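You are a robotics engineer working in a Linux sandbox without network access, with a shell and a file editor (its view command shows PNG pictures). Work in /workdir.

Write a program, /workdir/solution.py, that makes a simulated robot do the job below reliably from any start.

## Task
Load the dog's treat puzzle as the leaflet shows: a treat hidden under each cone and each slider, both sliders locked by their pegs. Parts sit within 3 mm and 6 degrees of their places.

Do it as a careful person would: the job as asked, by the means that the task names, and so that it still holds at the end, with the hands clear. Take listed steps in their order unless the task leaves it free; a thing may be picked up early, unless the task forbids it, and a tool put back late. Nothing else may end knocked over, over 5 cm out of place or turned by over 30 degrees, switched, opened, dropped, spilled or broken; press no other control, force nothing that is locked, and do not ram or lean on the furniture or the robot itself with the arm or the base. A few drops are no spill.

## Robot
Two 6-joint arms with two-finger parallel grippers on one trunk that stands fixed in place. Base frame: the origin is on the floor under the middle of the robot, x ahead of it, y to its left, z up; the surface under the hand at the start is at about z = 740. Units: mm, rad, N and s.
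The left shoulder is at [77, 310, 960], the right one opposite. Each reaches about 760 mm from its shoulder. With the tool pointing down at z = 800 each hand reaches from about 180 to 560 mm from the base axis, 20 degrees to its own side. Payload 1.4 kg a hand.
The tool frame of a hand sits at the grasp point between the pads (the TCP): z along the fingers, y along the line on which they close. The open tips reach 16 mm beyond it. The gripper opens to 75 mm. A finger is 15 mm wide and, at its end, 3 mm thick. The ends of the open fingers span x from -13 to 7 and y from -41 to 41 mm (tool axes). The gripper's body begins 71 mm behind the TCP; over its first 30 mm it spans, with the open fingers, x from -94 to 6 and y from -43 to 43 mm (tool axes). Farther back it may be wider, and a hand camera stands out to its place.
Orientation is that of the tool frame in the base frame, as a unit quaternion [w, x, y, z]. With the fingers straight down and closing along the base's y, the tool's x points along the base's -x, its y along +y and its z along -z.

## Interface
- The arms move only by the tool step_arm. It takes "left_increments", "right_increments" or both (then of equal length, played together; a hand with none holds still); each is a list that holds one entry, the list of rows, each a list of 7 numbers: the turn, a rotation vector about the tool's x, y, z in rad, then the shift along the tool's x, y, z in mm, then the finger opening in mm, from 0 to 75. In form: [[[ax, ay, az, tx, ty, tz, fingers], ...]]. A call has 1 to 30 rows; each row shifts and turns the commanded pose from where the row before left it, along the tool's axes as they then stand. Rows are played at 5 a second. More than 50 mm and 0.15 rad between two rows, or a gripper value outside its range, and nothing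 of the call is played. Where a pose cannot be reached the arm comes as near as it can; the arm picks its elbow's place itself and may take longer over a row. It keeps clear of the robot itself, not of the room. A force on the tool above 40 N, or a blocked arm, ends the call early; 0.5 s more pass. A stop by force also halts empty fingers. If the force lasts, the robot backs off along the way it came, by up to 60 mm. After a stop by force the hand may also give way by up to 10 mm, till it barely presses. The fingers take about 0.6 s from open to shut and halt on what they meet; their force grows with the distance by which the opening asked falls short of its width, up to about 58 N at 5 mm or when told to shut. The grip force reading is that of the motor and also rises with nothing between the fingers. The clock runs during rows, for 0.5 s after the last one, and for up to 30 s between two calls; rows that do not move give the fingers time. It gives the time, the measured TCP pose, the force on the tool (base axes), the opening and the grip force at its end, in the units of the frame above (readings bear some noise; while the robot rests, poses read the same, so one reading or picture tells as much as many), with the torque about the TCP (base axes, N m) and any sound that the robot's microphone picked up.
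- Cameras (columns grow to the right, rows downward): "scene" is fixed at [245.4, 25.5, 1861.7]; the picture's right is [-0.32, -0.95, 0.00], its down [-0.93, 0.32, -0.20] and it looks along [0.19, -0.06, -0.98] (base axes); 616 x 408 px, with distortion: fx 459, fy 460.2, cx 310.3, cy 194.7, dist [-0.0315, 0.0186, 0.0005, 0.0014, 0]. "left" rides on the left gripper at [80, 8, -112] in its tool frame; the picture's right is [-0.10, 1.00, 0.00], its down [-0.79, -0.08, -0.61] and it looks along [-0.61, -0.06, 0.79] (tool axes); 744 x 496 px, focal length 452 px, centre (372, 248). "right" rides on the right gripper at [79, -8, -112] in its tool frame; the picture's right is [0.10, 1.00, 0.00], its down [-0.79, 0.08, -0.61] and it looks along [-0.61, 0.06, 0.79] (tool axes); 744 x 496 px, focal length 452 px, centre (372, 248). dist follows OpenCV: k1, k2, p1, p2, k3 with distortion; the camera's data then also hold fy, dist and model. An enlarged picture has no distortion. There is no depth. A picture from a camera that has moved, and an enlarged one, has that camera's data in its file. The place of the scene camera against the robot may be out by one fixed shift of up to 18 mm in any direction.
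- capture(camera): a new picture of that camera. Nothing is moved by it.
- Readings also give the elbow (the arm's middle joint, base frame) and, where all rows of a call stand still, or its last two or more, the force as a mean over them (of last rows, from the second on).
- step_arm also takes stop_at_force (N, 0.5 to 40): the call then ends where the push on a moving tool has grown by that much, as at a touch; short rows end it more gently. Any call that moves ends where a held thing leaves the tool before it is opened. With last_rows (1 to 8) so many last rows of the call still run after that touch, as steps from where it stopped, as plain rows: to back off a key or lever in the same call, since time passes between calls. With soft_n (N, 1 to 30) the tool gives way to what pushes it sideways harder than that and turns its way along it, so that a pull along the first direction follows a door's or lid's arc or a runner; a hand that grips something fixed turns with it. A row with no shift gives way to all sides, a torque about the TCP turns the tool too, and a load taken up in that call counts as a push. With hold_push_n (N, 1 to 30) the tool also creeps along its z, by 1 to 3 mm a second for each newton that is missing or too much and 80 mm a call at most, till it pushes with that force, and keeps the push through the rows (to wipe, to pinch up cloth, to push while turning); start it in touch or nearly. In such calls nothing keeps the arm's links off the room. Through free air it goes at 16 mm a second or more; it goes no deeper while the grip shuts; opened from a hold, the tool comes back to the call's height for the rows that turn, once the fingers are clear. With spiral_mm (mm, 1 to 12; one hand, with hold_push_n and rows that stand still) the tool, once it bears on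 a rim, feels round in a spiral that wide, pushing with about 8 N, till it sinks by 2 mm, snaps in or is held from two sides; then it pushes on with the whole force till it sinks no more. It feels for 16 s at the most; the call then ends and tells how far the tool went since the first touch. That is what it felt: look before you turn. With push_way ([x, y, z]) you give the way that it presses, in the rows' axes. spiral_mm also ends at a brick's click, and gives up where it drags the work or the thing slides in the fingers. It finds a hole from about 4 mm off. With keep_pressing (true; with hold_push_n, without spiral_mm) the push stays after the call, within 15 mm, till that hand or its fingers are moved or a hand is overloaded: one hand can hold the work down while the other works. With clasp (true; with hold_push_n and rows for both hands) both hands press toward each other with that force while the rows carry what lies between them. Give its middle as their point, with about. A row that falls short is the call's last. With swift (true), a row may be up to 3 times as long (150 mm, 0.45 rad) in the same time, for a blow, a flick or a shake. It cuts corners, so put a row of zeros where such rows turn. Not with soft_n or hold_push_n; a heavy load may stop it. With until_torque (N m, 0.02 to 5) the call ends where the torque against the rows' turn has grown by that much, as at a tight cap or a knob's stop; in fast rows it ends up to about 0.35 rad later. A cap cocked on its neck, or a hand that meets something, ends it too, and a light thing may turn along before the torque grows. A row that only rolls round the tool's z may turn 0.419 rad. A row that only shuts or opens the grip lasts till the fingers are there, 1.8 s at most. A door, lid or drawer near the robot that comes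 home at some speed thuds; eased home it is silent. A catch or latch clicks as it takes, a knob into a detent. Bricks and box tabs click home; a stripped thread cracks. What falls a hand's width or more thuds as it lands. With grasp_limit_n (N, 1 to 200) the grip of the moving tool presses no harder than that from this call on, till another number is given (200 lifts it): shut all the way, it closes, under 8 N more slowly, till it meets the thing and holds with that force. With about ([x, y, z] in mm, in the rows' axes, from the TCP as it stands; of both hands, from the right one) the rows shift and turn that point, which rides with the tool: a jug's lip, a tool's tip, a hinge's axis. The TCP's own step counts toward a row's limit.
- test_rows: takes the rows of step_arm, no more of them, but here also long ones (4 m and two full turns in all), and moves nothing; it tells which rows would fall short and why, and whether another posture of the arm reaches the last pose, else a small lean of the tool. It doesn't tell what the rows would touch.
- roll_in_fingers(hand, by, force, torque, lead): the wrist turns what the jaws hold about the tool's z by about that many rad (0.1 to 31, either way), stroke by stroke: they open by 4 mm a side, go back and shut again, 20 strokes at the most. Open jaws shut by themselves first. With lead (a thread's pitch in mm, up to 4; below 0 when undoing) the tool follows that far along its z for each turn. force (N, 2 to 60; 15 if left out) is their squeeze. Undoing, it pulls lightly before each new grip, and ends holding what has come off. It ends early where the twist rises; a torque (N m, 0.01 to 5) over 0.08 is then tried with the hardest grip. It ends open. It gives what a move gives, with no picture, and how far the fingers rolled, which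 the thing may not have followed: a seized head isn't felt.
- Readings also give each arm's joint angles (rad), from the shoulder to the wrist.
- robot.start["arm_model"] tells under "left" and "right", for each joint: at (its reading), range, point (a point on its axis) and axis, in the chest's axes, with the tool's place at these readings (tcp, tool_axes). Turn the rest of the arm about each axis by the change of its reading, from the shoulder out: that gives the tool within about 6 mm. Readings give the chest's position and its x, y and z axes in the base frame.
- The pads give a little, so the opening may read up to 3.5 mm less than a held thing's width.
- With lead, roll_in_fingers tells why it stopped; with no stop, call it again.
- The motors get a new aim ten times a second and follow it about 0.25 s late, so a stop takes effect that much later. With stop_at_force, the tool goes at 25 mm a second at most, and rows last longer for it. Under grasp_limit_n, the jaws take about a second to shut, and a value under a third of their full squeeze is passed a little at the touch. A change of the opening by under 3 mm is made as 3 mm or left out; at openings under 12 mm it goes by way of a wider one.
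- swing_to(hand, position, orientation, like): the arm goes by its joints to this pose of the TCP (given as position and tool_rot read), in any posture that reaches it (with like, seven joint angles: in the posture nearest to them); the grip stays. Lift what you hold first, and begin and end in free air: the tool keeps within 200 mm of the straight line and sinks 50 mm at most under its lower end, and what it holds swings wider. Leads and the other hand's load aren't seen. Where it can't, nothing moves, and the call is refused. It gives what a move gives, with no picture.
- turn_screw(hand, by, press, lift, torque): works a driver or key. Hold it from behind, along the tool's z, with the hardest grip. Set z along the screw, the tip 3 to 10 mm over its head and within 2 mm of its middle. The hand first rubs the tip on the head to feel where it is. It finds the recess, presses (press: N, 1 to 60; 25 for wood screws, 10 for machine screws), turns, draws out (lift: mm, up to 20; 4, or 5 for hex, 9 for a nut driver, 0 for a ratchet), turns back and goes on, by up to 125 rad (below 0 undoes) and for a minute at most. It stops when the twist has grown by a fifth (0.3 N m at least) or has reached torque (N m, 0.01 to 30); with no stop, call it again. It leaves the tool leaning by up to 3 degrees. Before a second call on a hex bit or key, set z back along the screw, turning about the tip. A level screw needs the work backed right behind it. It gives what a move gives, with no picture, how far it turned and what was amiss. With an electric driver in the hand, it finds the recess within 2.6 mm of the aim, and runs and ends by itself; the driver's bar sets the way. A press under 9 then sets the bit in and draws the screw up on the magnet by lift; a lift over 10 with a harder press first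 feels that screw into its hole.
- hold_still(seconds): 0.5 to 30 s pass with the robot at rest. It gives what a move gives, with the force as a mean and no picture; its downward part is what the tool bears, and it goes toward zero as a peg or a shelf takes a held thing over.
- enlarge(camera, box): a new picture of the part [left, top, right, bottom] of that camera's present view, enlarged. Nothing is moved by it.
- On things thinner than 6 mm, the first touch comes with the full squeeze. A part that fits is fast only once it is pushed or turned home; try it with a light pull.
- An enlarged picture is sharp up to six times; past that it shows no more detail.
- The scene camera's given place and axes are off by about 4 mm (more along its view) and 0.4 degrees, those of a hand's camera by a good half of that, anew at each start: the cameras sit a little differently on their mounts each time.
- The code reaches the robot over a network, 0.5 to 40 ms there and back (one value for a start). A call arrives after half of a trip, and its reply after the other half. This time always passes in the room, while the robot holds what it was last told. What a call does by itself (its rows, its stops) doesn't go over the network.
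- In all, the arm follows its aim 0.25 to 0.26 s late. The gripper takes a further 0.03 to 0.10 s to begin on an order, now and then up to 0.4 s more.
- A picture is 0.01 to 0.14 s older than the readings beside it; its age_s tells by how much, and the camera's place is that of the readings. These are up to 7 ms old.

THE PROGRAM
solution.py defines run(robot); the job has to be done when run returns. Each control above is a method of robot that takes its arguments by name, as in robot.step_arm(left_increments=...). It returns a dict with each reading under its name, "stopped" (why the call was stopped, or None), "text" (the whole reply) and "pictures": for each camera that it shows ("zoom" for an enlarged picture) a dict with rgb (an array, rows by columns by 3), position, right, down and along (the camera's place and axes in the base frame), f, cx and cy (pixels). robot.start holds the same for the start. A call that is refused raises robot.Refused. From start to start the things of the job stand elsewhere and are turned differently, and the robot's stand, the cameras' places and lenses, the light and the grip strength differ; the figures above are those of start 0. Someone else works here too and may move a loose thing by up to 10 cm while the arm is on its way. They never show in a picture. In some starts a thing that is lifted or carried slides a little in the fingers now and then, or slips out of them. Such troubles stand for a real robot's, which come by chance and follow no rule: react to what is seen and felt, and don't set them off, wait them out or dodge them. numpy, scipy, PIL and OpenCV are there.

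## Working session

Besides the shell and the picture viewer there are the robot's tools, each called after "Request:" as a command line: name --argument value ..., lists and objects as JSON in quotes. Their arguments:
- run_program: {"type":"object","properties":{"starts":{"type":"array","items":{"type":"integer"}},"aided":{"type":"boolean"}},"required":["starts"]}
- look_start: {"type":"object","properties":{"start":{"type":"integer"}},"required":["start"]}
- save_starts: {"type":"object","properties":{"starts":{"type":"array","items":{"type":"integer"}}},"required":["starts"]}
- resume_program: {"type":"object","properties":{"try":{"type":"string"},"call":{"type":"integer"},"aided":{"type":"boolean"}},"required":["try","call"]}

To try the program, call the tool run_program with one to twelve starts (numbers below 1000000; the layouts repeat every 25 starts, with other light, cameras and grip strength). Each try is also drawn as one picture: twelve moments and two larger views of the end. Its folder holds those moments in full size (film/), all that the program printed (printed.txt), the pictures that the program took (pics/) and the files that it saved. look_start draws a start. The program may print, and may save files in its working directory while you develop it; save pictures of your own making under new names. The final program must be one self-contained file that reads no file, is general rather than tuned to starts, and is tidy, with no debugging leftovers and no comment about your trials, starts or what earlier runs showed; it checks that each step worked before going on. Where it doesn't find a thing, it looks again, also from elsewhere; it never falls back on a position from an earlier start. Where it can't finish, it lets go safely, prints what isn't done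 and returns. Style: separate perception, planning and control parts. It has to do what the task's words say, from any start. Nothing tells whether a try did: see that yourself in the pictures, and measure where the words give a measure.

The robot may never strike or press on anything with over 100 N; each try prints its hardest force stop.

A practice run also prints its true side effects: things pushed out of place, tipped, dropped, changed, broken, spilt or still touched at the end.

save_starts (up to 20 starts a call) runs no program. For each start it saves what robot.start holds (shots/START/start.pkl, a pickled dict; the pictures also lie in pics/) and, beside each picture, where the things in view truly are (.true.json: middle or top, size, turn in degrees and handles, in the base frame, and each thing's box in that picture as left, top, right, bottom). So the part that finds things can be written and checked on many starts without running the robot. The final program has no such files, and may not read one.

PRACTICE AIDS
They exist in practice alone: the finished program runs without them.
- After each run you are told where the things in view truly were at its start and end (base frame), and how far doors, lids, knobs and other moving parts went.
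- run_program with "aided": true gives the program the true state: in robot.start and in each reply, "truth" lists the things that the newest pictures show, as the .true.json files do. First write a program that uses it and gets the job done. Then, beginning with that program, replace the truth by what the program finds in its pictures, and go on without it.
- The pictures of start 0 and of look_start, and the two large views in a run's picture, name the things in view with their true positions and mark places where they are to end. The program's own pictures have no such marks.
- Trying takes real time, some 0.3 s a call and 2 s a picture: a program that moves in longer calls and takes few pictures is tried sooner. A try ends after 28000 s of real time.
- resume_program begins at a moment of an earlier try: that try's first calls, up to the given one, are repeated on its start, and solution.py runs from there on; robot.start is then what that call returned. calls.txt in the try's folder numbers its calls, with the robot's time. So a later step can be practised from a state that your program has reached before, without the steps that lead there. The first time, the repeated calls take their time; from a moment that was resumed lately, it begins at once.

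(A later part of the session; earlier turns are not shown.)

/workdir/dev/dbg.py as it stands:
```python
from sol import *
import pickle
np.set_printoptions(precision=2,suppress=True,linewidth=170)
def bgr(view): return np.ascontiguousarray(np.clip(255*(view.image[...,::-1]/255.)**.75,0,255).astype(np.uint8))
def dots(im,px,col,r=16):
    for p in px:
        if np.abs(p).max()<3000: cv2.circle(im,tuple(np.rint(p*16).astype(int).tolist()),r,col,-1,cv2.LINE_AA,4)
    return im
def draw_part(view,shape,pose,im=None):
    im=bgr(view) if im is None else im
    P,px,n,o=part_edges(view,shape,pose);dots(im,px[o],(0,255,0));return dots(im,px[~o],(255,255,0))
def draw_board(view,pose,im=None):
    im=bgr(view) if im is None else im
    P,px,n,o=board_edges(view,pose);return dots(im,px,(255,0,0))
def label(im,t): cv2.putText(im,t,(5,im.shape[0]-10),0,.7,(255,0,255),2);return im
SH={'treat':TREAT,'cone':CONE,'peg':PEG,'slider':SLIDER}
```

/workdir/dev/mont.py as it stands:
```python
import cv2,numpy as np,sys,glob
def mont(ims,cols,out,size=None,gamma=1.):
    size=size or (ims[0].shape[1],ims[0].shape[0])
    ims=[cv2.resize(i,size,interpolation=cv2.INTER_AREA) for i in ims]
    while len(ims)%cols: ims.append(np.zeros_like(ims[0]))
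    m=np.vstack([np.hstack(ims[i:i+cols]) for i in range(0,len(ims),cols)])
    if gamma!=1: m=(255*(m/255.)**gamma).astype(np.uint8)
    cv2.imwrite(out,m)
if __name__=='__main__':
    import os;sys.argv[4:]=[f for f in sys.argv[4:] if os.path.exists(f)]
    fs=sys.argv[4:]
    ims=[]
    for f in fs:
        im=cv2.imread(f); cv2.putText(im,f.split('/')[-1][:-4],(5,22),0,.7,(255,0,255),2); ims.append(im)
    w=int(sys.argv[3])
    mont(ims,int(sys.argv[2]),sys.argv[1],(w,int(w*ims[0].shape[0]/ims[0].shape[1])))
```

```bash
cd /workdir/dev; cat src/30_perception.py
```

```text
# ---------------------------------------------------------------- perception: pictures

COLOURS = {"cone": (-20, 20, 0.3), "treat": (20, 48, 0.25), "wood": (46, 70, 0.17),
           "peg": (68, 95, 0.4), "slider": (-150, -100, 0.25)}


def camera_pose(picture):
    left, _, right = np.linalg.svd(np.stack([picture["right"], picture["down"], picture["along"]], 1))
    pose = moved(*picture["position"])
    pose[:3, :3] = left @ right
    return pose


def grown(mask, pixels):
    return cv2.dilate(mask.astype(np.uint8), cv2.getStructuringElement(cv2.MORPH_ELLIPSE, (2 * pixels + 1,) * 2)) > 0


def opened(mask, pixels):
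    return grown(~grown(~mask, pixels), pixels)


def blobs(mask, least):
    count, labels, stats, _ = cv2.connectedComponentsWithStats(mask.astype(np.uint8))
    return [labels == index for index in range(1, count) if stats[index, cv2.CC_STAT_AREA] >= least]


class Lens:
    """A pinhole camera at a pose in the world."""

    def __init__(self, picture, pose):
        self.pose, self.focal = pose, float(picture["f"])
        self.centre = np.array([picture["cx"], picture["cy"]]) - 0.5
        self.size = np.array(picture["rgb"].shape[1::-1])

    @property
    def eye(self):
        return self.pose[:3, 3]

    def local(self, points):
        return (points - self.eye) @ self.pose[:3, :3]

    def pixels(self, points):
        local = self.local(points)
        return local[..., :2] / np.maximum(local[..., 2:], 5) * self.focal + self.centre

    def rays(self, pixels):
        flat = (np.asarray(pixels, float) - self.centre) / self.focal
        return np.concatenate([flat, np.ones_like(flat[..., :1])], -1) @ self.pose[:3, :3].T

    def at_height(self, pixels, height):
        rays = self.rays(pixels)
        return self.eye + rays * ((height - self.eye[2]) / np.minimum(rays[..., 2:], -1e-3))

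    def lookup(self, image, pixels, outside):
        column, row = np.moveaxis(np.rint(np.clip(pixels, -9, 9999)).astype(int), -1, 0)
        inside = (column >= 2) & (column < self.size[0] - 2) & (row >= 2) & (row < self.size[1] - 2)
        return np.where(inside, image[row * inside, column * inside], outside)

    def silhouette(self, pieces, pose):
        """Mask of the convex pieces when they stand at this pose."""
        mask = np.zeros(self.size[::-1], np.uint8)
        for piece in pieces:
            corners = np.clip(self.pixels(apply(pose, piece)), -4000, 4000)
            cv2.fillConvexPoly(mask, cv2.convexHull(np.rint(corners * 8).astype(np.int32)), 1, shift=3)
        return mask > 0


class View(Lens):
    """A white-balanced picture with its colour classes and a mask of what is covered."""

    def __init__(self, picture, pose, white):
        super().__init__(picture, pose)
        balanced = (picture["rgb"].astype(np.float32) + 3) * np.float32(white.mean() / white)
        self.image = cv2.GaussianBlur(balanced, (0, 0), 0.9)
        red, green, blue = np.moveaxis(np.log(cv2.GaussianBlur(balanced, (0, 0), 1.2)), -1, 0)
        self.light = (red + green + blue) / 3
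        self.warmth = red - blue
        self.saturation = np.hypot(red - green, green - blue)
        hue = np.degrees(np.arctan2(green - blue, red - green))
        self.colour = {name: (hue > low) & (hue < high) & (self.saturation > least)
                       for name, (low, high, least) in COLOURS.items()}
        glare = (picture["rgb"][..., 0] > 242) & (hue > 46) & (hue < 105) & (np.abs(self.saturation - 0.32) < 0.22)
        self.colour["wood"] |= glare
        self.colour["peg"] &= ~glare
        self.covered = np.zeros(hue.shape, bool)
        self.board = None

    def shows(self, points):
        """Which of these points are not hidden by the board, if its pose in this view is known."""
        if self.board is None:
            return np.ones(len(points), bool)
        to_board = inverse(self.board)
        return BOARD.shown(apply(to_board, points), apply(to_board, [self.eye])[0])

    def profiles(self, pixels, normals, reach):
        """Colours along short lines across the edges, at half-pixel steps."""
        steps = np.arange(-reach - 4, reach + 4.01, 0.5)
        lines = (pixels[:, None] + normals[:, None] * steps[:, None]).astype(np.float32)
        if not len(lines):
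            return lines, np.zeros(lines.shape[:2] + (3,))
        colours = cv2.remap(self.image, lines[..., 0], lines[..., 1], cv2.INTER_CUBIC, borderMode=cv2.BORDER_REPLICATE)
        return lines, colours


def table_white(picture, pose, bare):
    """The colour of the table in this picture, at the spots that the test calls bare; None if too few show."""
    lens = Lens(picture, pose)
    pixels = grid(range(4, lens.size[0], 8), range(4, lens.size[1], 8)).astype(int)
    colours = cv2.blur(picture["rgb"], (5, 5))[pixels[:, 1], pixels[:, 0]] + 3.0
    colours = colours[bare(lens.at_height(pixels, TABLE)) & (colours.min(1) > 50) & (colours.max(1) < 250)]
    if len(colours) < 200:
        return None
    colours = colours[colours.mean(1) >= np.median(colours.mean(1))]
    return np.median(colours / colours.mean(1, keepdims=True), 0)


# ---------------------------------------------------------------- perception: fitting edges

@dataclass
class Fit:
    pose: np.ndarray
    matched: int
    expected: int
    score: float

    @property
    def share(self):
        return self.matched / max(self.expected, 1)


def edge_normals(view, points, ways):
    pixels = view.pixels(points)
    tangent = unit(view.pixels(points + 0.1 * ways) - pixels)
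    return pixels, np.stack([-tangent[:, 1], tangent[:, 0]], 1)


def strongest_peak(strength, allowed, reach, least):
    """Offset of the best peak on each profile, to a fraction of a pixel, and its strength (0 where there is none)."""
    offsets = np.linspace(-reach, reach, strength.shape[1])
    peak = np.zeros_like(allowed)
    peak[:, 1:-1] = (strength[:, 1:-1] >= strength[:, :-2]) & (strength[:, 1:-1] > strength[:, 2:])
    score = (allowed & peak & (strength > least)) * np.minimum(strength, 5 * least)
    score = score * np.exp(-0.5 * (offsets / (0.8 * reach)) ** 2)
    row, best = np.arange(len(score)), np.clip(score.argmax(1), 1, len(offsets) - 2)
    before, top, after = (strength[row, best + step] for step in (-1, 0, 1))
    offset = offsets[best] + 0.25 * (before - after) / np.minimum(before - 2 * top + after, -1e-6)
    return np.where(score[row, best] > 0, offset, 0), np.where(score[row, best] > 0, top, 0)


def stiffness_of(doubt, yaw=0.0):
    """Inverse covariance for standard deviations of turns and shifts along level axes at this yaw."""
    axes = np.kron(np.eye(2), turned(Z, yaw)[:3, :3])
    return axes @ np.diag(np.asarray(doubt, float) ** -2) @ axes.T


def fit_edges(view, guess, match, reaches, stiffness, start=None):
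    """Moves a pose until its edges lie on those of the picture.

    match(view, pose, reach) gives the edge points, their normals in the picture, the offsets found and their
    weights; stiffness is the inverse covariance of the guess, for turns and shifts in world axes.
    """
    pose = guess if start is None else start
    for reach in reaches:
        points, normals, offsets, weights = match(view, pose, reach)
        local = view.local(points)
        slope = np.column_stack([normals, -np.sum(normals * local[:, :2], 1) / local[:, 2]]) / local[:, 2:]
        slope = view.focal * slope @ view.pose[:3, :3].T
        jacobian = np.hstack([np.cross(points - pose[:3, 3], slope), slope])
        drift, change = change_between(guess, pose), np.zeros(6)
        for _ in range(4):
            trust = weights / (1 + ((offsets - jacobian @ change) / (0.25 * reach)) ** 2) ** 2 * (2 / reach) ** 2
            information = jacobian.T @ (jacobian * trust[:, None]) + stiffness
            change = np.linalg.solve(information, jacobian.T @ (trust * offsets) - stiffness @ drift)
        pose = nudged(pose, change)
    misses = np.abs(offsets - jacobian @ change) / (0.5 * reach)
    return Fit(pose, int(np.sum((weights > 0) & (misses < 1))), len(misses), weights @ np.exp(-0.5 * misses ** 2))


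def best_of(fits):
    return max(fits, key=lambda fit: fit.score)


def board_edges(view, pose):
    """The board's edges that should show: points, pixels, normals towards the lower side, and which are outer."""
    shown = BOARD.shown(BOARD.points, apply(inverse(pose), [view.eye])[0])
    points, outward = apply(pose, BOARD.points[shown]), BOARD.outward[shown] @ pose[:3, :3].T
    pixels, normals = edge_normals(view, points, np.cross(pose[:3, 2], outward))
    normals *= np.sign(np.sum(normals * (view.pixels(points + 0.2 * outward) - pixels), 1))[:, None]
    return points, pixels, normals, BOARD.outer[shown]


def off_board(view):
    """Where the picture shows a finger or a part, so that it tells nothing about the board."""
    parts = np.any([view.colour[name] for name in ("cone", "treat", "peg", "slider")], 0)
    return grown(opened(parts, 2) | view.covered, 4)


def match_board(view, pose, reach, blocked):
    points, pixels, normals, outer = board_edges(view, pose)
    keep = ~view.lookup(blocked, pixels, True) & (view.local(points)[:, 2] > 20)
    points, pixels, normals, outer = points[keep], pixels[keep], normals[keep], outer[keep, None]
    lines, colours = view.profiles(pixels, normals, reach)
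    light, warmth = colours.mean(2), colours[..., 0] - colours[..., 2]
    level = (light[:, 3:-13] + light[:, 13:-3]) / 2 + 8
    darker, paler = ((values[:, 6:-10] - values[:, 10:-6]) / level for values in (light, warmth))
    wood = view.lookup(view.colour["wood"], lines, False)
    allowed = ~view.lookup(blocked, lines[:, 8:-8], True) & wood[:, 3:-13] & (outer | wood[:, 13:-3])
    strength = np.where(outer, np.maximum(paler, darker * (paler > 0)), darker)
    offsets, found = strongest_peak(strength, allowed, reach, 0.035)
    return points, normals, offsets, (found > 0) * 1.0


def fit_board(view, guess, doubt, reaches=(12, 8, 6, 4, 3, 2, 2)):
    return fit_edges(view, guess, partial(match_board, blocked=off_board(view)), reaches, stiffness_of(doubt))


def refind_board(view, guess):
    """Fits the board for a calibrated hand camera, from several starts within a few mm of the guess."""
    match, stiffness = partial(match_board, blocked=off_board(view)), stiffness_of([0.005] * 3 + [4, 4, 2.5])
    shifts = np.vstack([circle(0, 0, 1), circle(4, 2, 3), circle(-4, -2, 3)])
    return best_of(fit_edges(view, guess, match, (14, 10, 7, 5, 4, 3, 2, 2), stiffness, moved(*shift) @ guess)
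                   for shift in shifts)


def search_board(view, guess):
    """A rough pose of the board for a hand camera that may point several degrees off."""
    usable, blocked = grown(view.colour["wood"], 2), off_board(view)
    distances = []
    for channel in (view.light, view.warmth):
        across, down = (cv2.Sobel(channel, cv2.CV_32F, *order) / -8 for order in ((1, 0), (0, 1)))
        strong, way = (np.hypot(across, down) > 0.022) & usable & ~blocked, np.arctan2(down, across)
        for sector in range(12):
            edges = strong & (np.cos(way - sector * np.pi / 6) > 0.9)
            distances.append(cv2.distanceTransform((~edges).astype(np.uint8), cv2.DIST_L2, 3))
    distances = np.array(distances)
    points, pixels, normals, outer = board_edges(view, guess)
    near = np.flatnonzero(np.all((pixels > -60) & (pixels < view.size + 60), 1))[::3]
    layer = np.rint(np.arctan2(normals[near, 1], normals[near, 0]) / (np.pi / 6)).astype(int) % 12 + 12 * outer[near]
    random, scale = np.random.default_rng(0), np.array([0.05, 0.05, 0.04, 11, 11, 9])
    changes = random.normal(size=(4000, 6)) * scale
    for tolerance in (16, 12, 9, 7, 5, 4):
        turns = Rotation.from_rotvec(changes[:, :3]).as_matrix()
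        seen = view.pixels(np.einsum("hij,nj->hni", turns, points[near] - view.eye) + view.eye + changes[:, None, 3:])
        column, row = np.moveaxis(np.clip(np.rint(seen).astype(int), 0, view.size - 1), -1, 0)
        score = np.where(view.lookup(blocked, seen, True), 0.3,
                         np.exp(-0.5 * (distances[layer, row, column] / tolerance) ** 2)).sum(1)
        best = changes[np.argsort(-score)[:40]]
        first, second, third = best[random.integers(0, 40, (3, 900))]
        changes = np.vstack([best, first + (second - third) / 2 + random.normal(size=(900, 6)) * scale * 0.03])
    return nudged(moved(*view.eye), best[0]) @ moved(*-view.eye) @ guess


def part_edges(view, shape, pose):
    """A part's edges that should show: points, pixels, normals (outwards on the outline), and which are outline."""
    points, ways = shape.edges(apply(inverse(pose), [view.eye])[0])
    points = apply(pose, points)
    pixels, normals = edge_normals(view, points, ways @ pose[:3, :3].T)
    mask = view.silhouette(shape.pieces, pose)
    ahead, behind = (view.lookup(mask, pixels + step * normals, True) for step in (2.5, -2.5))
    normals[ahead & ~behind] *= -1
    keep = ~view.lookup(view.covered, pixels, True) & view.shows(points)
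    return points[keep], pixels[keep], normals[keep], (ahead != behind)[keep]


def match_outline(view, pose, reach, shape, mask):
    points, pixels, normals, outline = part_edges(view, shape, pose)
    points, pixels, normals = points[outline], pixels[outline], normals[outline]
    lines, _ = view.profiles(pixels, normals, reach)
    inside, free = view.lookup(mask, lines, False) * 1.0, ~view.lookup(view.covered, lines, True)
    strength = sum(inside[:, 8 - k:-8 - k] - inside[:, 8 + k:-8 + k] for k in (1, 3, 5, 7)) / 4
    offsets, found = strongest_peak(strength, free[:, :-16] & free[:, 16:], reach, 0.5)
    return points, normals, offsets, (found > 0) * 1.0


def match_creases(view, pose, reach, shape):
    points, pixels, normals, _ = part_edges(view, shape, pose)
    lines, colours = view.profiles(pixels, normals, reach)
    free = ~view.lookup(view.covered, lines, True)
    level = (colours[:, 3:-13] + colours[:, 13:-3]).mean(2) / 2 + 8
    strength = length(colours[:, 6:-10] - colours[:, 10:-6]) / level
    offsets, found = strongest_peak(strength, free[:, 4:-12] & free[:, 12:-4], reach, 0.04)
    return points, normals, offsets, np.minimum(found / 0.12, 1) ** 2


def part_mask(view, shape):
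    mask = view.colour[shape.name]
    if shape is TREAT:
        top = opened(mask, 1)
        mask = mask | (view.colour["cone"] & (view.saturation < 0.7) & grown(top, int(view.focal / 25)))
    return opened(mask, 1) & ~view.covered


def fit_creases(view, shape, guess, stiffness, start):
    return fit_edges(view, guess, partial(match_creases, shape=shape), (6, 4, 3, 3, 3), stiffness, start)


def fit_part(view, shape, guess, stiffness, loyalty=1.0):
    """Fits a part by its outline, then by its creases at several distances; loyalty favours the guess."""
    scale = view.focal / view.local(guess[:3, 3])[2]
    reaches = [round(max(scale * mm, 5)) for mm in (8, 5, 3, 1.5, 1)]
    rough = fit_edges(view, guess, partial(match_outline, shape=shape, mask=part_mask(view, shape)), reaches, stiffness)
    refine = partial(fit_creases, view, shape, guess, stiffness)
    nearer = unit(view.eye - apply(guess, [shape.height / 2 * UP])[0])
    kept = refine(guess)
    best = best_of([kept] + [refine(moved(*nearer * mm) @ rough.pose) for mm in (0, 1.5, 3, 4.5)])
    best = best_of([best] + [refine(moved(*nearer * mm) @ best.pose) for mm in (-2, -1, 1, 2)])
    return best if best.score > loyalty * kept.score else kept


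def fit_seated(view, slot, near):
    """Fits the part that sits level in a slot; a slider is sought in its channel about the pose `near`."""
    shape, home = slot.shape, slot.home[:3, 3]
    if shape is SLIDER:
        places = np.unique(np.maximum(abs(near[0, 3]) + np.arange(-9, 10, 1.5), abs(home[0])))
        places = moved(np.sign(home[0]) * places, *home[1:]) @ turned(Z, np.pi * (near[0, 0] < 0))
    else:
        places = moved(*np.vstack([circle(0, 0, 1), circle(1.6, 0, 6), circle(3.2, 0, 12)]).T) @ slot.home
    stiffness = stiffness_of([0.003, 0.003, 0.02, 3, 0.7 if shape is SLIDER else 3, 0.15], heading(view.board))
    scale = view.focal / view.local(apply(view.board, [home]))[0, 2]
    reaches = [round(max(scale * mm, 3)) for mm in (1.5, 1, 0.6, 0.3, 0, 0)]
    return best_of(fit_edges(view, view.board @ place, partial(match_creases, shape=shape), reaches, stiffness)
                   for place in places)


def slide_onto(view, shape, guess, mask, reach=22):
    """The guess shifted across the line of sight onto a mask; its score counts the pixels hit less those missed."""
    scale = view.focal / view.local(Thing(shape, guess).middle)[2]
    template, margin = view.silhouette(shape.pieces, guess), int(reach * scale)
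    left, top, width, height = cv2.boundingRect(template.astype(np.uint8))
    if width * height < 50:
        return Fit(guess, 0, 0, 0.0)
    worth = np.pad(np.where(mask, 1, np.where(view.covered, 0, -0.5)).astype(np.float32), margin)
    score = cv2.matchTemplate(worth[top:top + height + 2 * margin, left:left + width + 2 * margin],
                              template[top:top + height, left:left + width].astype(np.float32), cv2.TM_CCORR)
    shift = (np.array(cv2.minMaxLoc(score)[3]) - margin) / scale
    pose = moved(*view.pose[:3, :2] @ shift) @ guess
    outline = view.silhouette(shape.pieces, pose)
    return Fit(pose, (outline & mask).sum(), max((outline & ~view.covered).sum(), 0.4 * outline.sum()), score.max())


def search_part(view, shape, guesses, stiffness):
    """Fits a part from those of many guesses that cover its colour best."""
    mask = part_mask(view, shape)
    slid = sorted((slide_onto(view, shape, guess, mask) for guess in guesses), key=lambda fit: fit.score)
    return best_of(fit_part(view, shape, fit.pose, stiffness) for fit in slid[-6:])


def coverage(view, shape, pose, shown=True):
    """How much of what the board lets show of a part (or of what it should hide) has the part's colour."""
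    inner = apply(pose, shape.corners * (0.7, 0.7, 0.9))
    pixels = view.pixels(inner[view.shows(inner) == shown])
    pixels = pixels[~view.lookup(view.covered, pixels, True)]
    return view.lookup(part_mask(view, shape), pixels, False).mean() if len(pixels) > 12 else 0.0


def fingertip_shift(view, tool, opening):
    """How far the camera sits from its given place, in the tool frame; None if the tips do not stand out."""
    tips = apply(tool, [(5.5, side * opening / 2, TIP) for side in (1, -1)])
    pixels, reach = view.pixels(tips), view.focal / 22
    across = unit(pixels[0] - pixels[1])
    rows, columns = np.mgrid[:view.size[1], :view.size[0]]
    found = []
    for pixel, side in zip(pixels, (1, -1)):
        near = np.hypot(columns - pixel[0], rows - pixel[1]) < reach
        dark, bright = np.percentile(view.light[near], (4, 70))
        finger = opened(view.light < np.log((np.exp(dark) + np.exp(bright)) / 2), 1) & near
        if bright - dark < 0.45 or not 0.02 < finger.sum() / near.sum() < 0.55 or len(blobs(finger, 1)) > 1:
            return None
        spots = np.column_stack([columns[finger], rows[finger]])
        found.append(spots[np.argsort(spots @ (np.array([across[1], -across[0]]) * np.sign(across[0])
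                                               - 0.7 * side * across))[-3:]].mean(0))
    squares = [np.eye(3) - np.outer(ray, ray) for ray in unit(view.rays(found))]
    eye = np.linalg.solve(sum(squares), sum(square @ tip for square, tip in zip(squares, tips)))
    miss = max(length(square @ (tip - eye)) for square, tip in zip(squares, tips))
    return (eye - view.eye) @ tool[:3, :3] if miss < 0.5 and length(eye - view.eye) < 12 else None


def enlarged(robot, camera, lens, points):
    pixels = np.clip(lens.pixels(points), 0, lens.size)
    low, high = pixels.min(0), pixels.max(0)
    half = lens.size / 2 * np.clip(np.max((high - low) / lens.size), 1 / 6, 1)
    middle = np.clip((low + high) / 2, half, lens.size - half)
    box = [int(round(value)) for value in (*(middle - half), *(middle + half))]
    return robot.enlarge(camera=camera, box=box)["pictures"]["zoom"]
```

```bash
cd /workdir/dev; cat src/32_scene.py
```

```text
# ---------------------------------------------------------------- perception: finding things

def over_table(table, points, margin=0.0):
    x, y = points[..., 0], points[..., 1] - table[1, 3]
    return (x > TABLE_NEAR + margin) & (x < TABLE_FAR - margin) & (np.abs(y) < TABLE_HALF_WIDTH - margin)


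def find_table(view):
    """Pose of the table's middle line, from the steps in colour at its two side edges."""
    middles, score = np.arange(-320, 100, 4.0), 0
    for side in (1, -1):
        inner, outer = (view.pixels(apply(on_table(0, middles, 0), grid(range(250, 880, 10), [side * y], [0])))
                        for y in (TABLE_HALF_WIDTH - 9, TABLE_HALF_WIDTH + 9))
        step = sum(np.abs(view.lookup(channel, inner, np.nan) - view.lookup(channel, outer, np.nan))
                   for channel in (view.light, view.saturation))
        score += np.nansum(np.minimum(step, 0.4) * (view.lookup(view.saturation, inner, 1) < 0.13), 1)
    return on_table(0, middles[score.argmax()], 0)


def mosaic(tiles):
    """Joins enlarged pictures of one camera into a single picture."""
    focal = max(tile["f"] for tile in tiles)
    spans = np.array([(np.array([(0, 0), tile["rgb"].shape[1::-1]]) - (tile["cx"], tile["cy"])) * focal / tile["f"]
                      for tile in tiles])
    low, high = spans[:, 0].min(0), spans[:, 1].max(0)
    canvas = np.zeros((*np.ceil(high - low).astype(int)[::-1], 3), np.uint8)
    for tile, span in zip(tiles, spans):
        scale = focal / tile["f"]
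        shift = span[0] - low + (scale - 1) / 2
        cv2.warpAffine(tile["rgb"], np.array([[scale, 0, shift[0]], [0, scale, shift[1]]]), canvas.shape[1::-1],
                       canvas, cv2.INTER_LINEAR, cv2.BORDER_TRANSPARENT)
    return dict(tiles[0], rgb=canvas, f=focal, cx=-low[0], cy=-low[1])


def find_leaflet(view):
    """Pose of the middle of the leaflet's front edge, from the coloured marks printed on it."""
    x, y, yaw = grid(np.arange(540, 860, 5), np.arange(-400, 250, 5), np.radians(np.arange(-21, 22, 3))).T
    poses = on_table(x, y, yaw)
    hits = sum(view.lookup(view.colour[name], view.pixels(apply(
        poses @ turned(Y, LEAFLET_LEAN), [(0, *mark) for mark in marks])), False).sum(1)
        for name, marks in LEAFLET_MARKS.items())
    best = hits == hits.max()
    return on_table(*(np.median(values[best]) for values in (x, y, yaw))) if hits.max() >= 9 else None


def best_silhouette(view, pieces, blob, rests):
    """Of these resting poses, the one that covers a blob best when slid over it, and the share of it that is hit."""
    rows, columns = np.nonzero(blob)
    centre, middle = np.array([columns.mean(), rows.mean()]), np.vstack(pieces).mean(0, keepdims=True)
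    window = copy.copy(view)
    corners = apply(rests[0], np.vstack(pieces))
    spot = view.at_height(centre, corners[:, 2].mean())
    half = int(1.3 * length(corners - corners.mean(0)).max() * view.focal / max(view.local(spot)[2], 80)) + 2
    window.centre, window.size = view.centre - centre + half, np.array([2 * half + 1] * 2)
    low, high = np.array([columns.min(), rows.min()]), np.array([columns.max(), rows.max()])
    worth = np.pad(np.where(blob, 1, np.where(view.covered, 0, -1)).astype(np.float32), half)
    worth = worth[low[1]:high[1] + 2 * half + 1, low[0]:high[0] + 2 * half + 1]
    results = []
    for rest in rests:
        anchor = apply(rest, middle)[0]
        template = window.silhouette(pieces, moved(*view.at_height(centre, anchor[2]) - anchor) @ rest)
        _, score, _, place = cv2.minMaxLoc(cv2.matchTemplate(worth, template.astype(np.float32), cv2.TM_CCORR))
        score *= 1 if lean(rest) < 0.1 else 0.9
        results.append((score, moved(*view.at_height(low + place, anchor[2]) - anchor) @ rest))
    pose = max(results, key=lambda result: result[0])[1]
    outline = view.silhouette(pieces, pose)
    return pose, (outline & blob).sum() / max((outline & ~view.covered).sum(), 0.5 * outline.sum(), 1)


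def find_board(view, doubt):
    """The board's fit anywhere in the uncovered part of a view, or None."""
    wood = opened(view.colour["wood"] & ~view.covered, 2)
    fits = []
    for blob in sorted(blobs(wood, 3000), key=np.sum)[-2:]:
        pose, share = best_silhouette(view, BOARD.block.pieces, blob, on_table(0, 0, np.radians(np.arange(0, 180, 3))))
        if share > 0.35:
            fits += [fit_board(view, pose @ turned(Z, flip), doubt) for flip in (0, np.pi)]
    best = max(fits, key=lambda fit: fit.matched, default=None)
    return best if best and best.matched > 200 and best.share > 0.45 else None


def standing_poses(shape):
    return turned(Z, np.radians(np.arange(0, 180, 6)) if shape is SLIDER else [0.0])


def leaning_poses(shape):
    leans = turned(Y, np.radians(np.arange(15, 121, 15)))[:, None] @ standing_poses(shape)[::8]
    return shape.toppled(leans.reshape(-1, 4, 4), 18)


def settled(view, shape, pose):
    """The pose moved along the line of sight until the part rests on the board or on the table."""
    ray = Thing(shape, pose).middle - view.eye
    poses = moved(*np.outer(np.arange(-40, 40, 0.5), ray / -ray[2]).T) @ pose
    points = apply(inverse(view.board) @ poses, np.vstack([shape.corners, shape.corners * (0.5, 0.5, 1)]))
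    return poses[max(np.argmax(np.any(BOARD.surface(points, -1.5) > points[..., 2], 1)) - 1, 0)]


def locate(view, shape, blob):
    """The pose of the part that shows as this blob, on the table or else on the board, and how well it covers it."""
    lenient = copy.copy(view)
    others = np.any([view.colour[other.name] for other in SHAPES if other is not shape], 0)
    lenient.covered = view.covered | (view.silhouette(BOARD.block.pieces, view.board) | opened(others, 2)) & ~blob
    rests = np.concatenate([standing_poses(shape), shape.toppled(shape.fallen, 36)])
    pose, share = best_silhouette(lenient, shape.pieces, blob, raised(rests, TABLE))
    if coverage(view, shape, pose, shown=False) < 0.6:
        return pose, share
    rests = np.concatenate([standing_poses(shape), leaning_poses(shape)])
    pose, share = best_silhouette(view, shape.pieces, blob, raised(rests, TABLE + BOARD.SEAT))
    return settled(view, shape, pose), share


def find_things(view, shape):
    """All parts of a shape that show in the uncovered part of a view."""
    things = []
    bare = (view.saturation < 0.2) & (view.light > np.percentile(view.light, 90) - 0.9)
    queue = blobs(part_mask(view, shape), 40)
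    while queue:
        blob = queue.pop()
        spot = view.at_height(np.argwhere(blob).mean(0)[::-1], TABLE + shape.height / 2)
        size = 2 * shape.radius * shape.height * (view.focal / view.local(spot)[2]) ** 2
        if not 0.3 * size < blob.sum() < 8 * size:
            continue
        pose, share = locate(view, shape, blob)
        outline = grown(view.silhouette(shape.pieces, pose), 2)
        ring = grown(outline, 4) & ~outline & ~view.covered
        if share > 0.62 and ring.any() and (bare | view.colour["wood"])[ring].mean() > 0.4:
            things.append(Thing(shape, pose))
            queue += blobs(blob & ~outline, 40)
    return things


def find_in_slot(view, slot):
    """The pose on the board of the part that sits in a slot, or None if there is none."""
    places = straight(slot.home, slot.entry, 19 if slot.shape is SLIDER else 1)
    shares = [coverage(view, slot.shape, view.board @ place) for place in places]
    if max(shares) < 0.4:
        return None
    fit = fit_seated(view, slot, places[np.argmax(shares)])
    place = inverse(view.board) @ fit.pose
    seated = slot.shape in (TREAT, SLIDER) or length((place - slot.home)[:2, 3]) < 2
    return place if seated and fit.share > 0.5 and coverage(view, slot.shape, fit.pose) > 0.6 else None


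class SceneCamera:
    """The fixed camera, whose frame (set to the table's height) serves as the world frame."""

    def __init__(self, robot):
        self.robot, self.picture = robot, robot.start["pictures"]["scene"]
        self.pose = camera_pose(self.picture)
        white = table_white(self.picture, self.pose, partial(over_table, on_table(0, -110, 0), margin=130))
        self.white = np.ones(3) if white is None else white
        self.table = find_table(View(self.picture, self.pose, self.white))

    def look(self, points):
        """A view that holds these points, put together from four enlarged pictures."""
        lens = Lens(self.picture, self.pose)
        corners = np.clip(lens.pixels(points), 0, lens.size)
        middle, span = (corners.min(0) + corners.max(0)) / 2, np.ptp(corners, axis=0)
        size = lens.size * max(np.max(span / lens.size) * 0.55, 1 / 6)
        origins = np.clip(middle - size / 2 + grid((-1, 1), (-1, 1)) * np.maximum(span - size, 0) / 2, 0, lens.size - size)
        tiles = [self.robot.enlarge(camera="scene", box=[int(value) for value in (*origin, *(origin + size))])
                 for origin in np.unique(origins, axis=0)]
        return View(mosaic([tile["pictures"]["zoom"] for tile in tiles]), self.pose, self.white)
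```

```bash
cd /workdir/dev; rm -f /tmp/m.png; d=../runs/031_start30/d; python3 mont.py /tmp/m.png 3 520 $d/0535_peg.jpg $d/0537_look.jpg $d/0538_peg.jpg $d/0540_peg.jpg $d/055[68]_peg.jpg; cat off.py
```

```text
from dbg import *
import glob,os,time,sol
def load(path):
    r=pickle.load(open(path,'rb'));pic=dict(r['pic']);pic['rgb']=cv2.imdecode(pic['png'],1)
    v=View(pic,r['pose'],r['white']);v.covered=np.unpackbits(r['covered'])[:v.covered.size].reshape(v.covered.shape)>0;v.board=r['board'];return v,r
def recs(run,kind): return sorted(glob.glob(f'/workdir/runs/{run}*/d/*_{kind}.pkl'))
```

View /tmp/m.png

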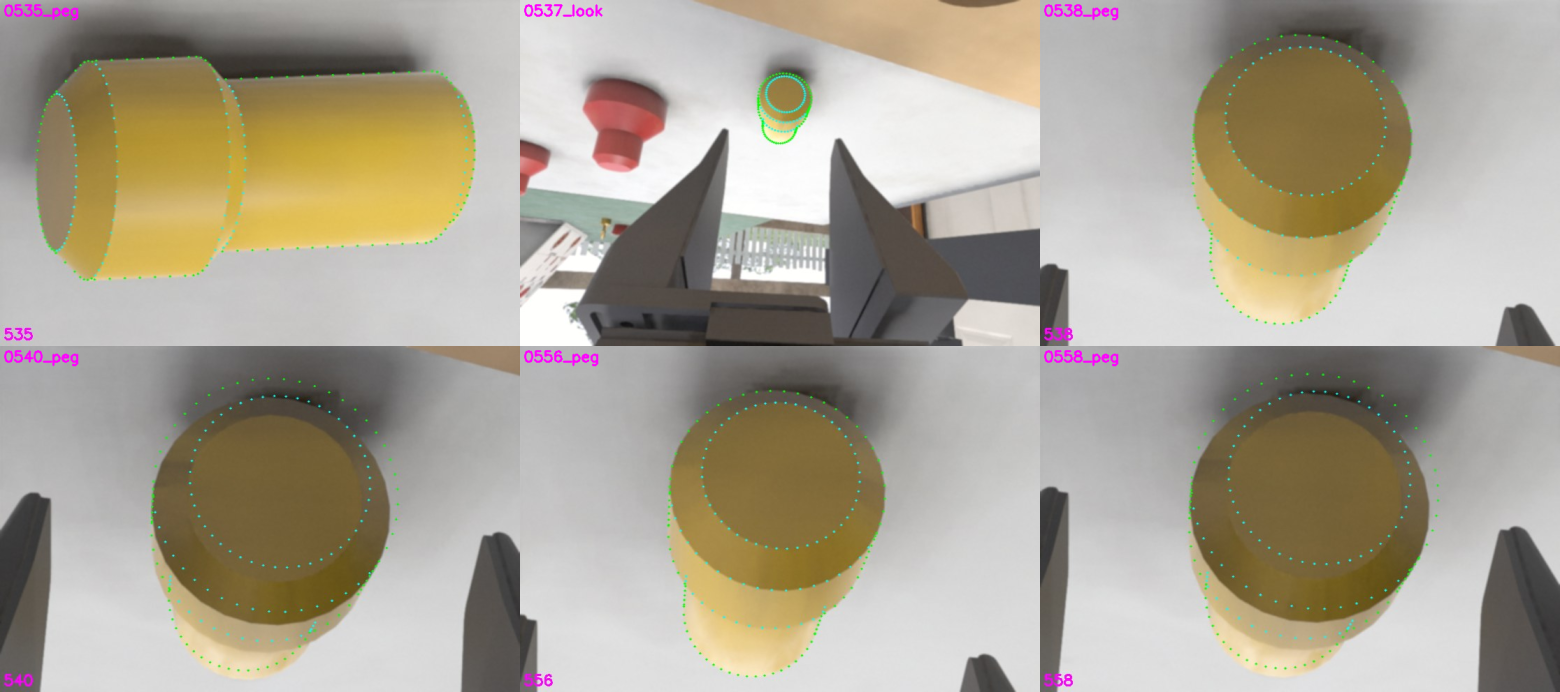

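```bash
cd /workdir/runs; for d in 031_*; do grep -H -E " fit (treat|peg|cone|slider) " $d/log.txt | awk '{split($4,a,"/"); if (a[1]/(a[2]+0.001)<0.62) print $0}' | cut -c1-150; done | head -70; grep -c -E " fit (treat|peg|cone|slider) " 031_*/log.txt | tr '\n' ' '; grep -B6 "treat has shifted" 031_*/log.txt | grep -E "fit treat|SEARCH|SETBACK|held" | cut -c1-190
```

```text
031_start26/log.txt:[87]  fit treat 68/120 [-0.33 -0.09  0.    0.   -0.31 -0.51] at [ 377.37 -352.95  762.81]
031_start26/log.txt:[243]  fit treat 81/131 [ 0.15 -0.16 -0.01  0.48 -0.09 -0.41] at [416.3  131.86 762.48]
031_start26/log.txt:[248]  fit treat 79/130 [ 0.09 -0.1   0.    0.04 -0.01 -0.04] at [ 342.82 -127.23  825.3 ]
031_start26/log.txt:[253]  fit treat 77/130 [-0.09 -0.27  0.02  0.45 -0.5  -0.46] at [ 343.41 -129.17  780.78]
031_start26/log.txt:[590]  fit slider 103/201 [-0.13  0.04  1.38 -1.42  3.48  0.29] at [335.5  -23.2  767.21]
031_start26/log.txt:[665]  fit slider 100/165 [-0.01  0.01  0.03 -0.21 -0.69  0.23] at [ 593.97 -109.92  771.82]
031_start26/log.txt:[938]  fit cone 53/218 [ 0.2  -0.06 -0.01  0.43  2.92 -1.31] at [528.3   33.43 738.69]
031_start27/log.txt:[238]  fit treat 78/129 [-0.1  -0.28  0.01  0.06 -0.09 -0.06] at [364.28 -95.4  823.99]
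031_start27/log.txt:[240]  fit treat 80/130 [ 0.05 -0.1   0.   -0.05  0.2   0.14] at [364.1  -94.94 824.31]
031_start28/log.txt:[61]  fit treat 52/119 [-0.    0.22  0.    0.06  0.38  0.67] at [ 460.62 -443.32  764.68]
031_start28/log.txt:[63]  fit treat 56/131 [ 0.    0.4   0.01 -0.22 -0.02  0.22] at [ 467.19 -443.12  758.72]
031_start28/log.txt:[106]  fit treat 99/174 [-0.97  0.83 -0.   -0.14 -0.28  0.01] at [ 283.07 -437.27  740.01]
031_start28/log.txt:[117]  fit treat 69/130 [-0.29 -0.23 -0.    0.6   0.12 -0.66] at [366.41  73.71 765.17]
031_start28/log.txt:[199]  fit treat 104/174 [-1.17  1.06  0.02 -0.2  -0.18  0.19] at [ 283.21 -436.79  740.19]
031_start28/log.txt:[210]  fit treat 76/126 [ 0.04 -0.17  0.01 -0.09  0.39  0.02] at [ 456.04 -259.    762.59]
031_start28/log.txt:[217]  fit treat 75/126 [-0.03 -0.79  0.    1.22  0.27 -0.98] at [ 567.58 -171.25  824.61]
031_start28/log.txt:[233]  fit treat 70/134 [-0.11  0.49 -0.05 -0.1   0.07 -0.  ] at [ 576.52 -172.43  753.42]
031_start28/log.txt:[257]  fit treat 106/175 [-0.05  0.51  0.01  0.03 -0.03 -0.03] at [ 283.35 -436.32  739.97]
031_start28/log.txt:[278]  fit treat 101/175 [-0.21 -0.34 -0.03  0.47 -0.12 -0.63] at [ 283.76 -436.69  739.37]
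031_start28/log.txt:[601]  fit treat 92/174 [-0.   -0.52 -0.02  0.62 -0.57 -1.7 ] at [ 283.55 -437.47  738.3 ]
031_start28/log.txt:[603]  fit treat 103/174 [-0.01 -0.18  0.   -0.71 -0.69 -0.17] at [ 282.84 -438.16  738.13]
031_start28/log.txt:[608]  fit treat 64/124 [-1.1  -0.19 -0.07  0.41  0.04 -0.54] at [ 281.89 -438.99  761.39]
031_start28/log.txt:[610]  fit treat 62/120 [ 0.34  0.36 -0.04  0.13 -0.27 -0.4 ] at [ 281.3  -437.74  763.03]
031_start28/log.txt:[614]  fit treat 66/124 [-0.12 -0.06 -0.    0.09 -0.29  0.36] at [ 474.83 -167.42  825.49]
031_start28/log.txt:[616]  fit treat 50/121 [-0.01  0.02  0.16 -0.03  0.1  -0.08] at [ 474.15 -163.59  825.57]
031_start28/log.txt:[619]  fit treat 68/124 [-0.   -0.05  0.    0.02 -0.01  0.03] at [ 473.   -167.95  781.27]
031_start28/log.txt:[621]  fit treat 51/125 [-0.58 -0.18 -0.04 -0.02 -0.   -0.15] at [ 472.22 -164.07  781.26]
031_start28/log.txt:[624]  fit treat 68/123 [-0.15  0.   -0.   -0.06  0.12 -0.26] at [ 472.7  -166.62  762.24]
031_start28/log.txt:[626]  fit treat 64/125 [-0.42 -0.07  0.06  0.03 -0.13  0.2 ] at [ 472.69 -166.24  762.15]
031_start28/log.txt:[1044]  fit peg 44/157 [ 0.63 -2.5   0.1  -0.13  0.08  0.58] at [ 693.18 -214.    763.87]
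031_start28/log.txt:[1046]  fit peg 80/156 [ 0.42 -0.82  0.39 -0.75 -0.1   0.58] at [ 701.46 -212.14  763.99]
031_start28/log.txt:[1049]  fit peg 81/155 [ 0.18 -0.91 -0.03 -0.67 -0.42  0.82] at [568.52 -71.21 823.07]
031_start30/log.txt:[131]  fit treat 0/166 [0. 0. 0. 0. 0. 0.] at [435.23 176.83 737.26]
031_start30/log.txt:[262]  fit treat 70/122 [-1.06 -0.42  0.02 -0.42 -1.6  -1.93] at [365.38 173.13 760.82]
031_start30/log.txt:[540]  fit peg 35/161 [ 0.01 -0.   -0.91 -0.25 -2.68  0.18] at [408.03  94.9  753.78]
031_start30/log.txt:[558]  fit peg 36/161 [ 0.11  0.03 -0.42 -0.36 -3.15  0.09] at [408.25  94.85 753.98]
031_start30/log.txt:[576]  fit peg 38/160 [ 0.02  0.01 -0.16 -0.84 -2.17  0.19] at [407.82  95.32 753.87]
031_start30/log.txt:[594]  fit peg 33/161 [ 0.09  0.03 -0.56 -0.27 -2.67  0.1 ] at [408.16  94.81 753.88]
031_start30/log.txt:[612]  fit peg 31/161 [-0.13 -0.05 -0.93  0.3  -3.1   0.48] at [408.84  94.47 753.92]
031_start30/log.txt:[780]  fit cone 36/156 [-0.51  0.38  0.02  0.37  0.   -0.18] at [420.45 -61.45 824.07]
031_start31/log.txt:[389]  fit slider 93/180 [-0.77  0.25 -2.26 -0.41 -2.27  0.44] at [ 526.99 -268.57  765.14]
031_start4/log.txt:[223]  fit treat 81/138 [-0.08  0.14 -0.01  0.15 -0.52 -0.13] at [ 365.25 -437.74  764.08]
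031_start4/log.txt:[239]  fit treat 41/88 [-1.42  0.49 -0.02 -0.22 -0.31 -0.52] at [ 538.33 -223.22  755.66]
031_start4/log.txt:[241]  fit treat 77/139 [-0.36 -0.13  1.06 -0.16 -0.12 -0.06] at [ 536.62 -222.33  763.06]
031_start4/log.txt:[243]  fit treat 21/140 [-0.32  0.21 -0.29  0.02 -0.12 -0.13] at [265.87  83.77 768.92]
031_start4/log.txt:[247]  fit treat 87/142 [ 0.   -0.01  0.02  0.08 -0.2   0.05] at [271.34  86.01 766.55]
031_start7/log.txt:[58]  fit treat 71/119 [-0.27 -0.23  0.03  0.55 -0.11 -0.55] at [ 385.09 -429.91  761.42]
031_start7/log.txt:[263]  fit treat 77/131 [-0.15  0.01  0.01  0.19 -0.06 -0.14] at [ 524.67 -482.94  763.65]
031_start7/log.txt:[265]  fit treat 79/131 [-0.32 -0.22  0.    0.12 -0.03 -0.06] at [ 525.35 -482.85  763.16]
031_start7/log.txt:[268]  fit treat 81/131 [-0.35 -0.28 -0.03  0.49  0.14 -0.36] at [ 583.54 -178.76  826.25]
031_start7/log.txt:[270]  fit treat 80/131 [-0.16  0.09 -0.01 -0.58 -0.11  0.43] at [ 583.29 -178.72  826.41]
031_start9/log.txt:[480]  fit peg 95/183 [ 0.29 -0.   -0.02 -0.48 -0.22  0.4 ] at [603.79 263.76 737.16]
031_start10/log.txt:0 031_start11/log.txt:0 031_start25/log.txt:54 031_start26/log.txt:141 031_start27/log.txt:60 031_start28/log.txt:148 031_start30/log.txt:173 031_start31/log.txt:147 031_start4/log.txt:162 031_start7/log.txt:149 031_start8/log.txt:0 031_start9/log.txt:136 031_start25/log.txt-[169]  fit treat 138/171 [-0.21 -0.01  0.03  0.4   1.3   0.03] at [ 432.1  -374.21  740.27]
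031_start25/log.txt-[172]  fit treat 86/128 [-0.07 -0.22  0.    0.63  0.26 -0.43] at [ 432.56 -374.96  763.7 ]
031_start25/log.txt-[173]  SEARCH treat 101/129 [-0.26 -2.32 -0.09  6.54  0.25 -4.53]
031_start25/log.txt-[174]  fit treat 98/128 [-0.   -0.09  0.   -0.03 -0.01  0.03] at [ 438.44 -374.97  759.62]
031_start25/log.txt:[174] SETBACK the treat has shifted in the fingers
031_start28/log.txt-[114]  fit treat 142/171 [-0.04 -0.09 -0.01  0.35 -0.11  0.02] at [364.36  73.31 742.75]
031_start28/log.txt-[117]  fit treat 69/130 [-0.29 -0.23 -0.    0.6   0.12 -0.66] at [366.41  73.71 765.17]
031_start28/log.txt-[118]  SEARCH treat 93/129 [-0.39 -1.57 -0.09  4.15  0.33 -3.11]
031_start28/log.txt-[119]  fit treat 89/134 [-0.32 -0.41 -0.11  0.86  0.01 -0.59] at [370.82  73.93 762.13]
031_start28/log.txt:[119] SETBACK the treat has shifted in the fingers
031_start30/log.txt-[259]  fit treat 138/163 [ 0.07 -0.07 -0.02 -0.2  -0.61  0.19] at [365.61 175.13 738.17]
031_start30/log.txt-[262]  fit treat 70/122 [-1.06 -0.42  0.02 -0.42 -1.6  -1.93] at [365.38 173.13 760.82]
031_start30/log.txt-[263]  SEARCH treat 90/122 [-2.23  0.05  0.1  -1.02 -3.54 -3.89]
031_start30/log.txt-[264]  fit treat 88/122 [-0.15 -0.05  0.02 -0.04 -0.19 -0.19] at [364.74 171.   758.68]
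031_start30/log.txt:[264] SETBACK the treat has shifted in the fingers
031_start4/log.txt-[220]  fit treat 139/172 [-0.01  0.06 -0.01  0.03 -0.1  -0.16] at [ 365.56 -436.36  739.52]
031_start4/log.txt-[223]  fit treat 81/138 [-0.08  0.14 -0.01  0.15 -0.52 -0.13] at [ 365.25 -437.74  764.08]
031_start4/log.txt-[224]  SEARCH treat 104/139 [-0.83  0.44 -0.07 -0.48 -4.32 -2.01]
031_start4/log.txt-[225]  fit treat 101/139 [-0.18  0.11 -0.02 -0.09 -0.39 -0.18] at [ 364.53 -441.92  762.02]
031_start4/log.txt:[225] SETBACK the treat has shifted in the fingers
031_start4/log.txt-[239]  fit treat 41/88 [-1.42  0.49 -0.02 -0.22 -0.31 -0.52] at [ 538.33 -223.22  755.66]
031_start4/log.txt-[240]  SEARCH treat 83/140 [-23.33   5.33   1.96  -1.77   0.7    6.94]
031_start4/log.txt-[241]  fit treat 77/139 [-0.36 -0.13  1.06 -0.16 -0.12 -0.06] at [ 536.62 -222.33  763.06]
031_start4/log.txt:[241] SETBACK the treat has shifted in the fingers
031_start4/log.txt-[243]  fit treat 21/140 [-0.32  0.21 -0.29  0.02 -0.12 -0.13] at [265.87  83.77 768.92]
031_start4/log.txt-[244]  SEARCH treat 96/142 [ 0.95  0.52 -4.41 -0.49 -6.82 -4.43]
031_start4/log.txt-[245]  fit treat 93/142 [ 0.01  0.08 -0.26  0.04 -0.   -0.  ] at [265.4   77.07 764.61]
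031_start4/log.txt:[245] SETBACK the treat has shifted in the fingers
031_start7/log.txt-[55]  fit treat 141/165 [ 0.02  0.19 -0.03  0.33  0.68 -0.33] at [ 385.24 -429.33  739.83]
031_start7/log.txt-[58]  fit treat 71/119 [-0.27 -0.23  0.03  0.55 -0.11 -0.55] at [ 385.09 -429.91  761.42]
031_start7/log.txt-[59]  SEARCH treat 93/121 [ 0.01 -1.69  0.    3.32  0.2  -3.12]
031_start7/log.txt-[60]  fit treat 89/122 [-0.12 -0.68 -0.03  1.01  0.07 -0.84] at [ 388.87 -429.53  758.01]
031_start7/log.txt:[60] SETBACK the treat has shifted in the fingers
031_start9/log.txt-[192]  fit treat 84/130 [-0.18 -0.22 -0.03  1.03  0.04 -0.58] at [ 599.34 -138.69  823.87]
031_start9/log.txt-[193]  SEARCH treat 109/135 [-0.47 -1.6  -0.25  5.94  0.6  -3.25]
031_start9/log.txt-[194]  fit treat 105/134 [-0.27  0.17 -0.09 -0.79 -0.14  0.43] at [ 603.46 -138.27  821.63]
031_start9/log.txt:[194] SETBACK the treat has shifted in the fingers
```

```bash
cd /workdir/dev; rm -f /tmp/m.png; r=../runs; python3 mont.py /tmp/m.png 4 480 $r/031_start25/d/0172_treat.jpg $r/031_start25/d/0174_treat.jpg $r/031_start28/d/0117_treat.jpg $r/031_start28/d/0119_treat.jpg $r/031_start30/d/0262_treat.jpg $r/031_start30/d/0264_treat.jpg $r/031_start4/d/0223_treat.jpg $r/031_start4/d/0225_treat.jpg $r/031_start7/d/0058_treat.jpg $r/031_start7/d/0060_treat.jpg $r/031_start9/d/0192_treat.jpg $r/031_start9/d/0194_treat.jpg $r/031_start4/d/0239_treat.jpg $r/031_start4/d/0241_treat.jpg $r/031_start4/d/0243_treat.jpg $r/031_start4/d/0245_treat.jpg
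```

```text
(no output)
```

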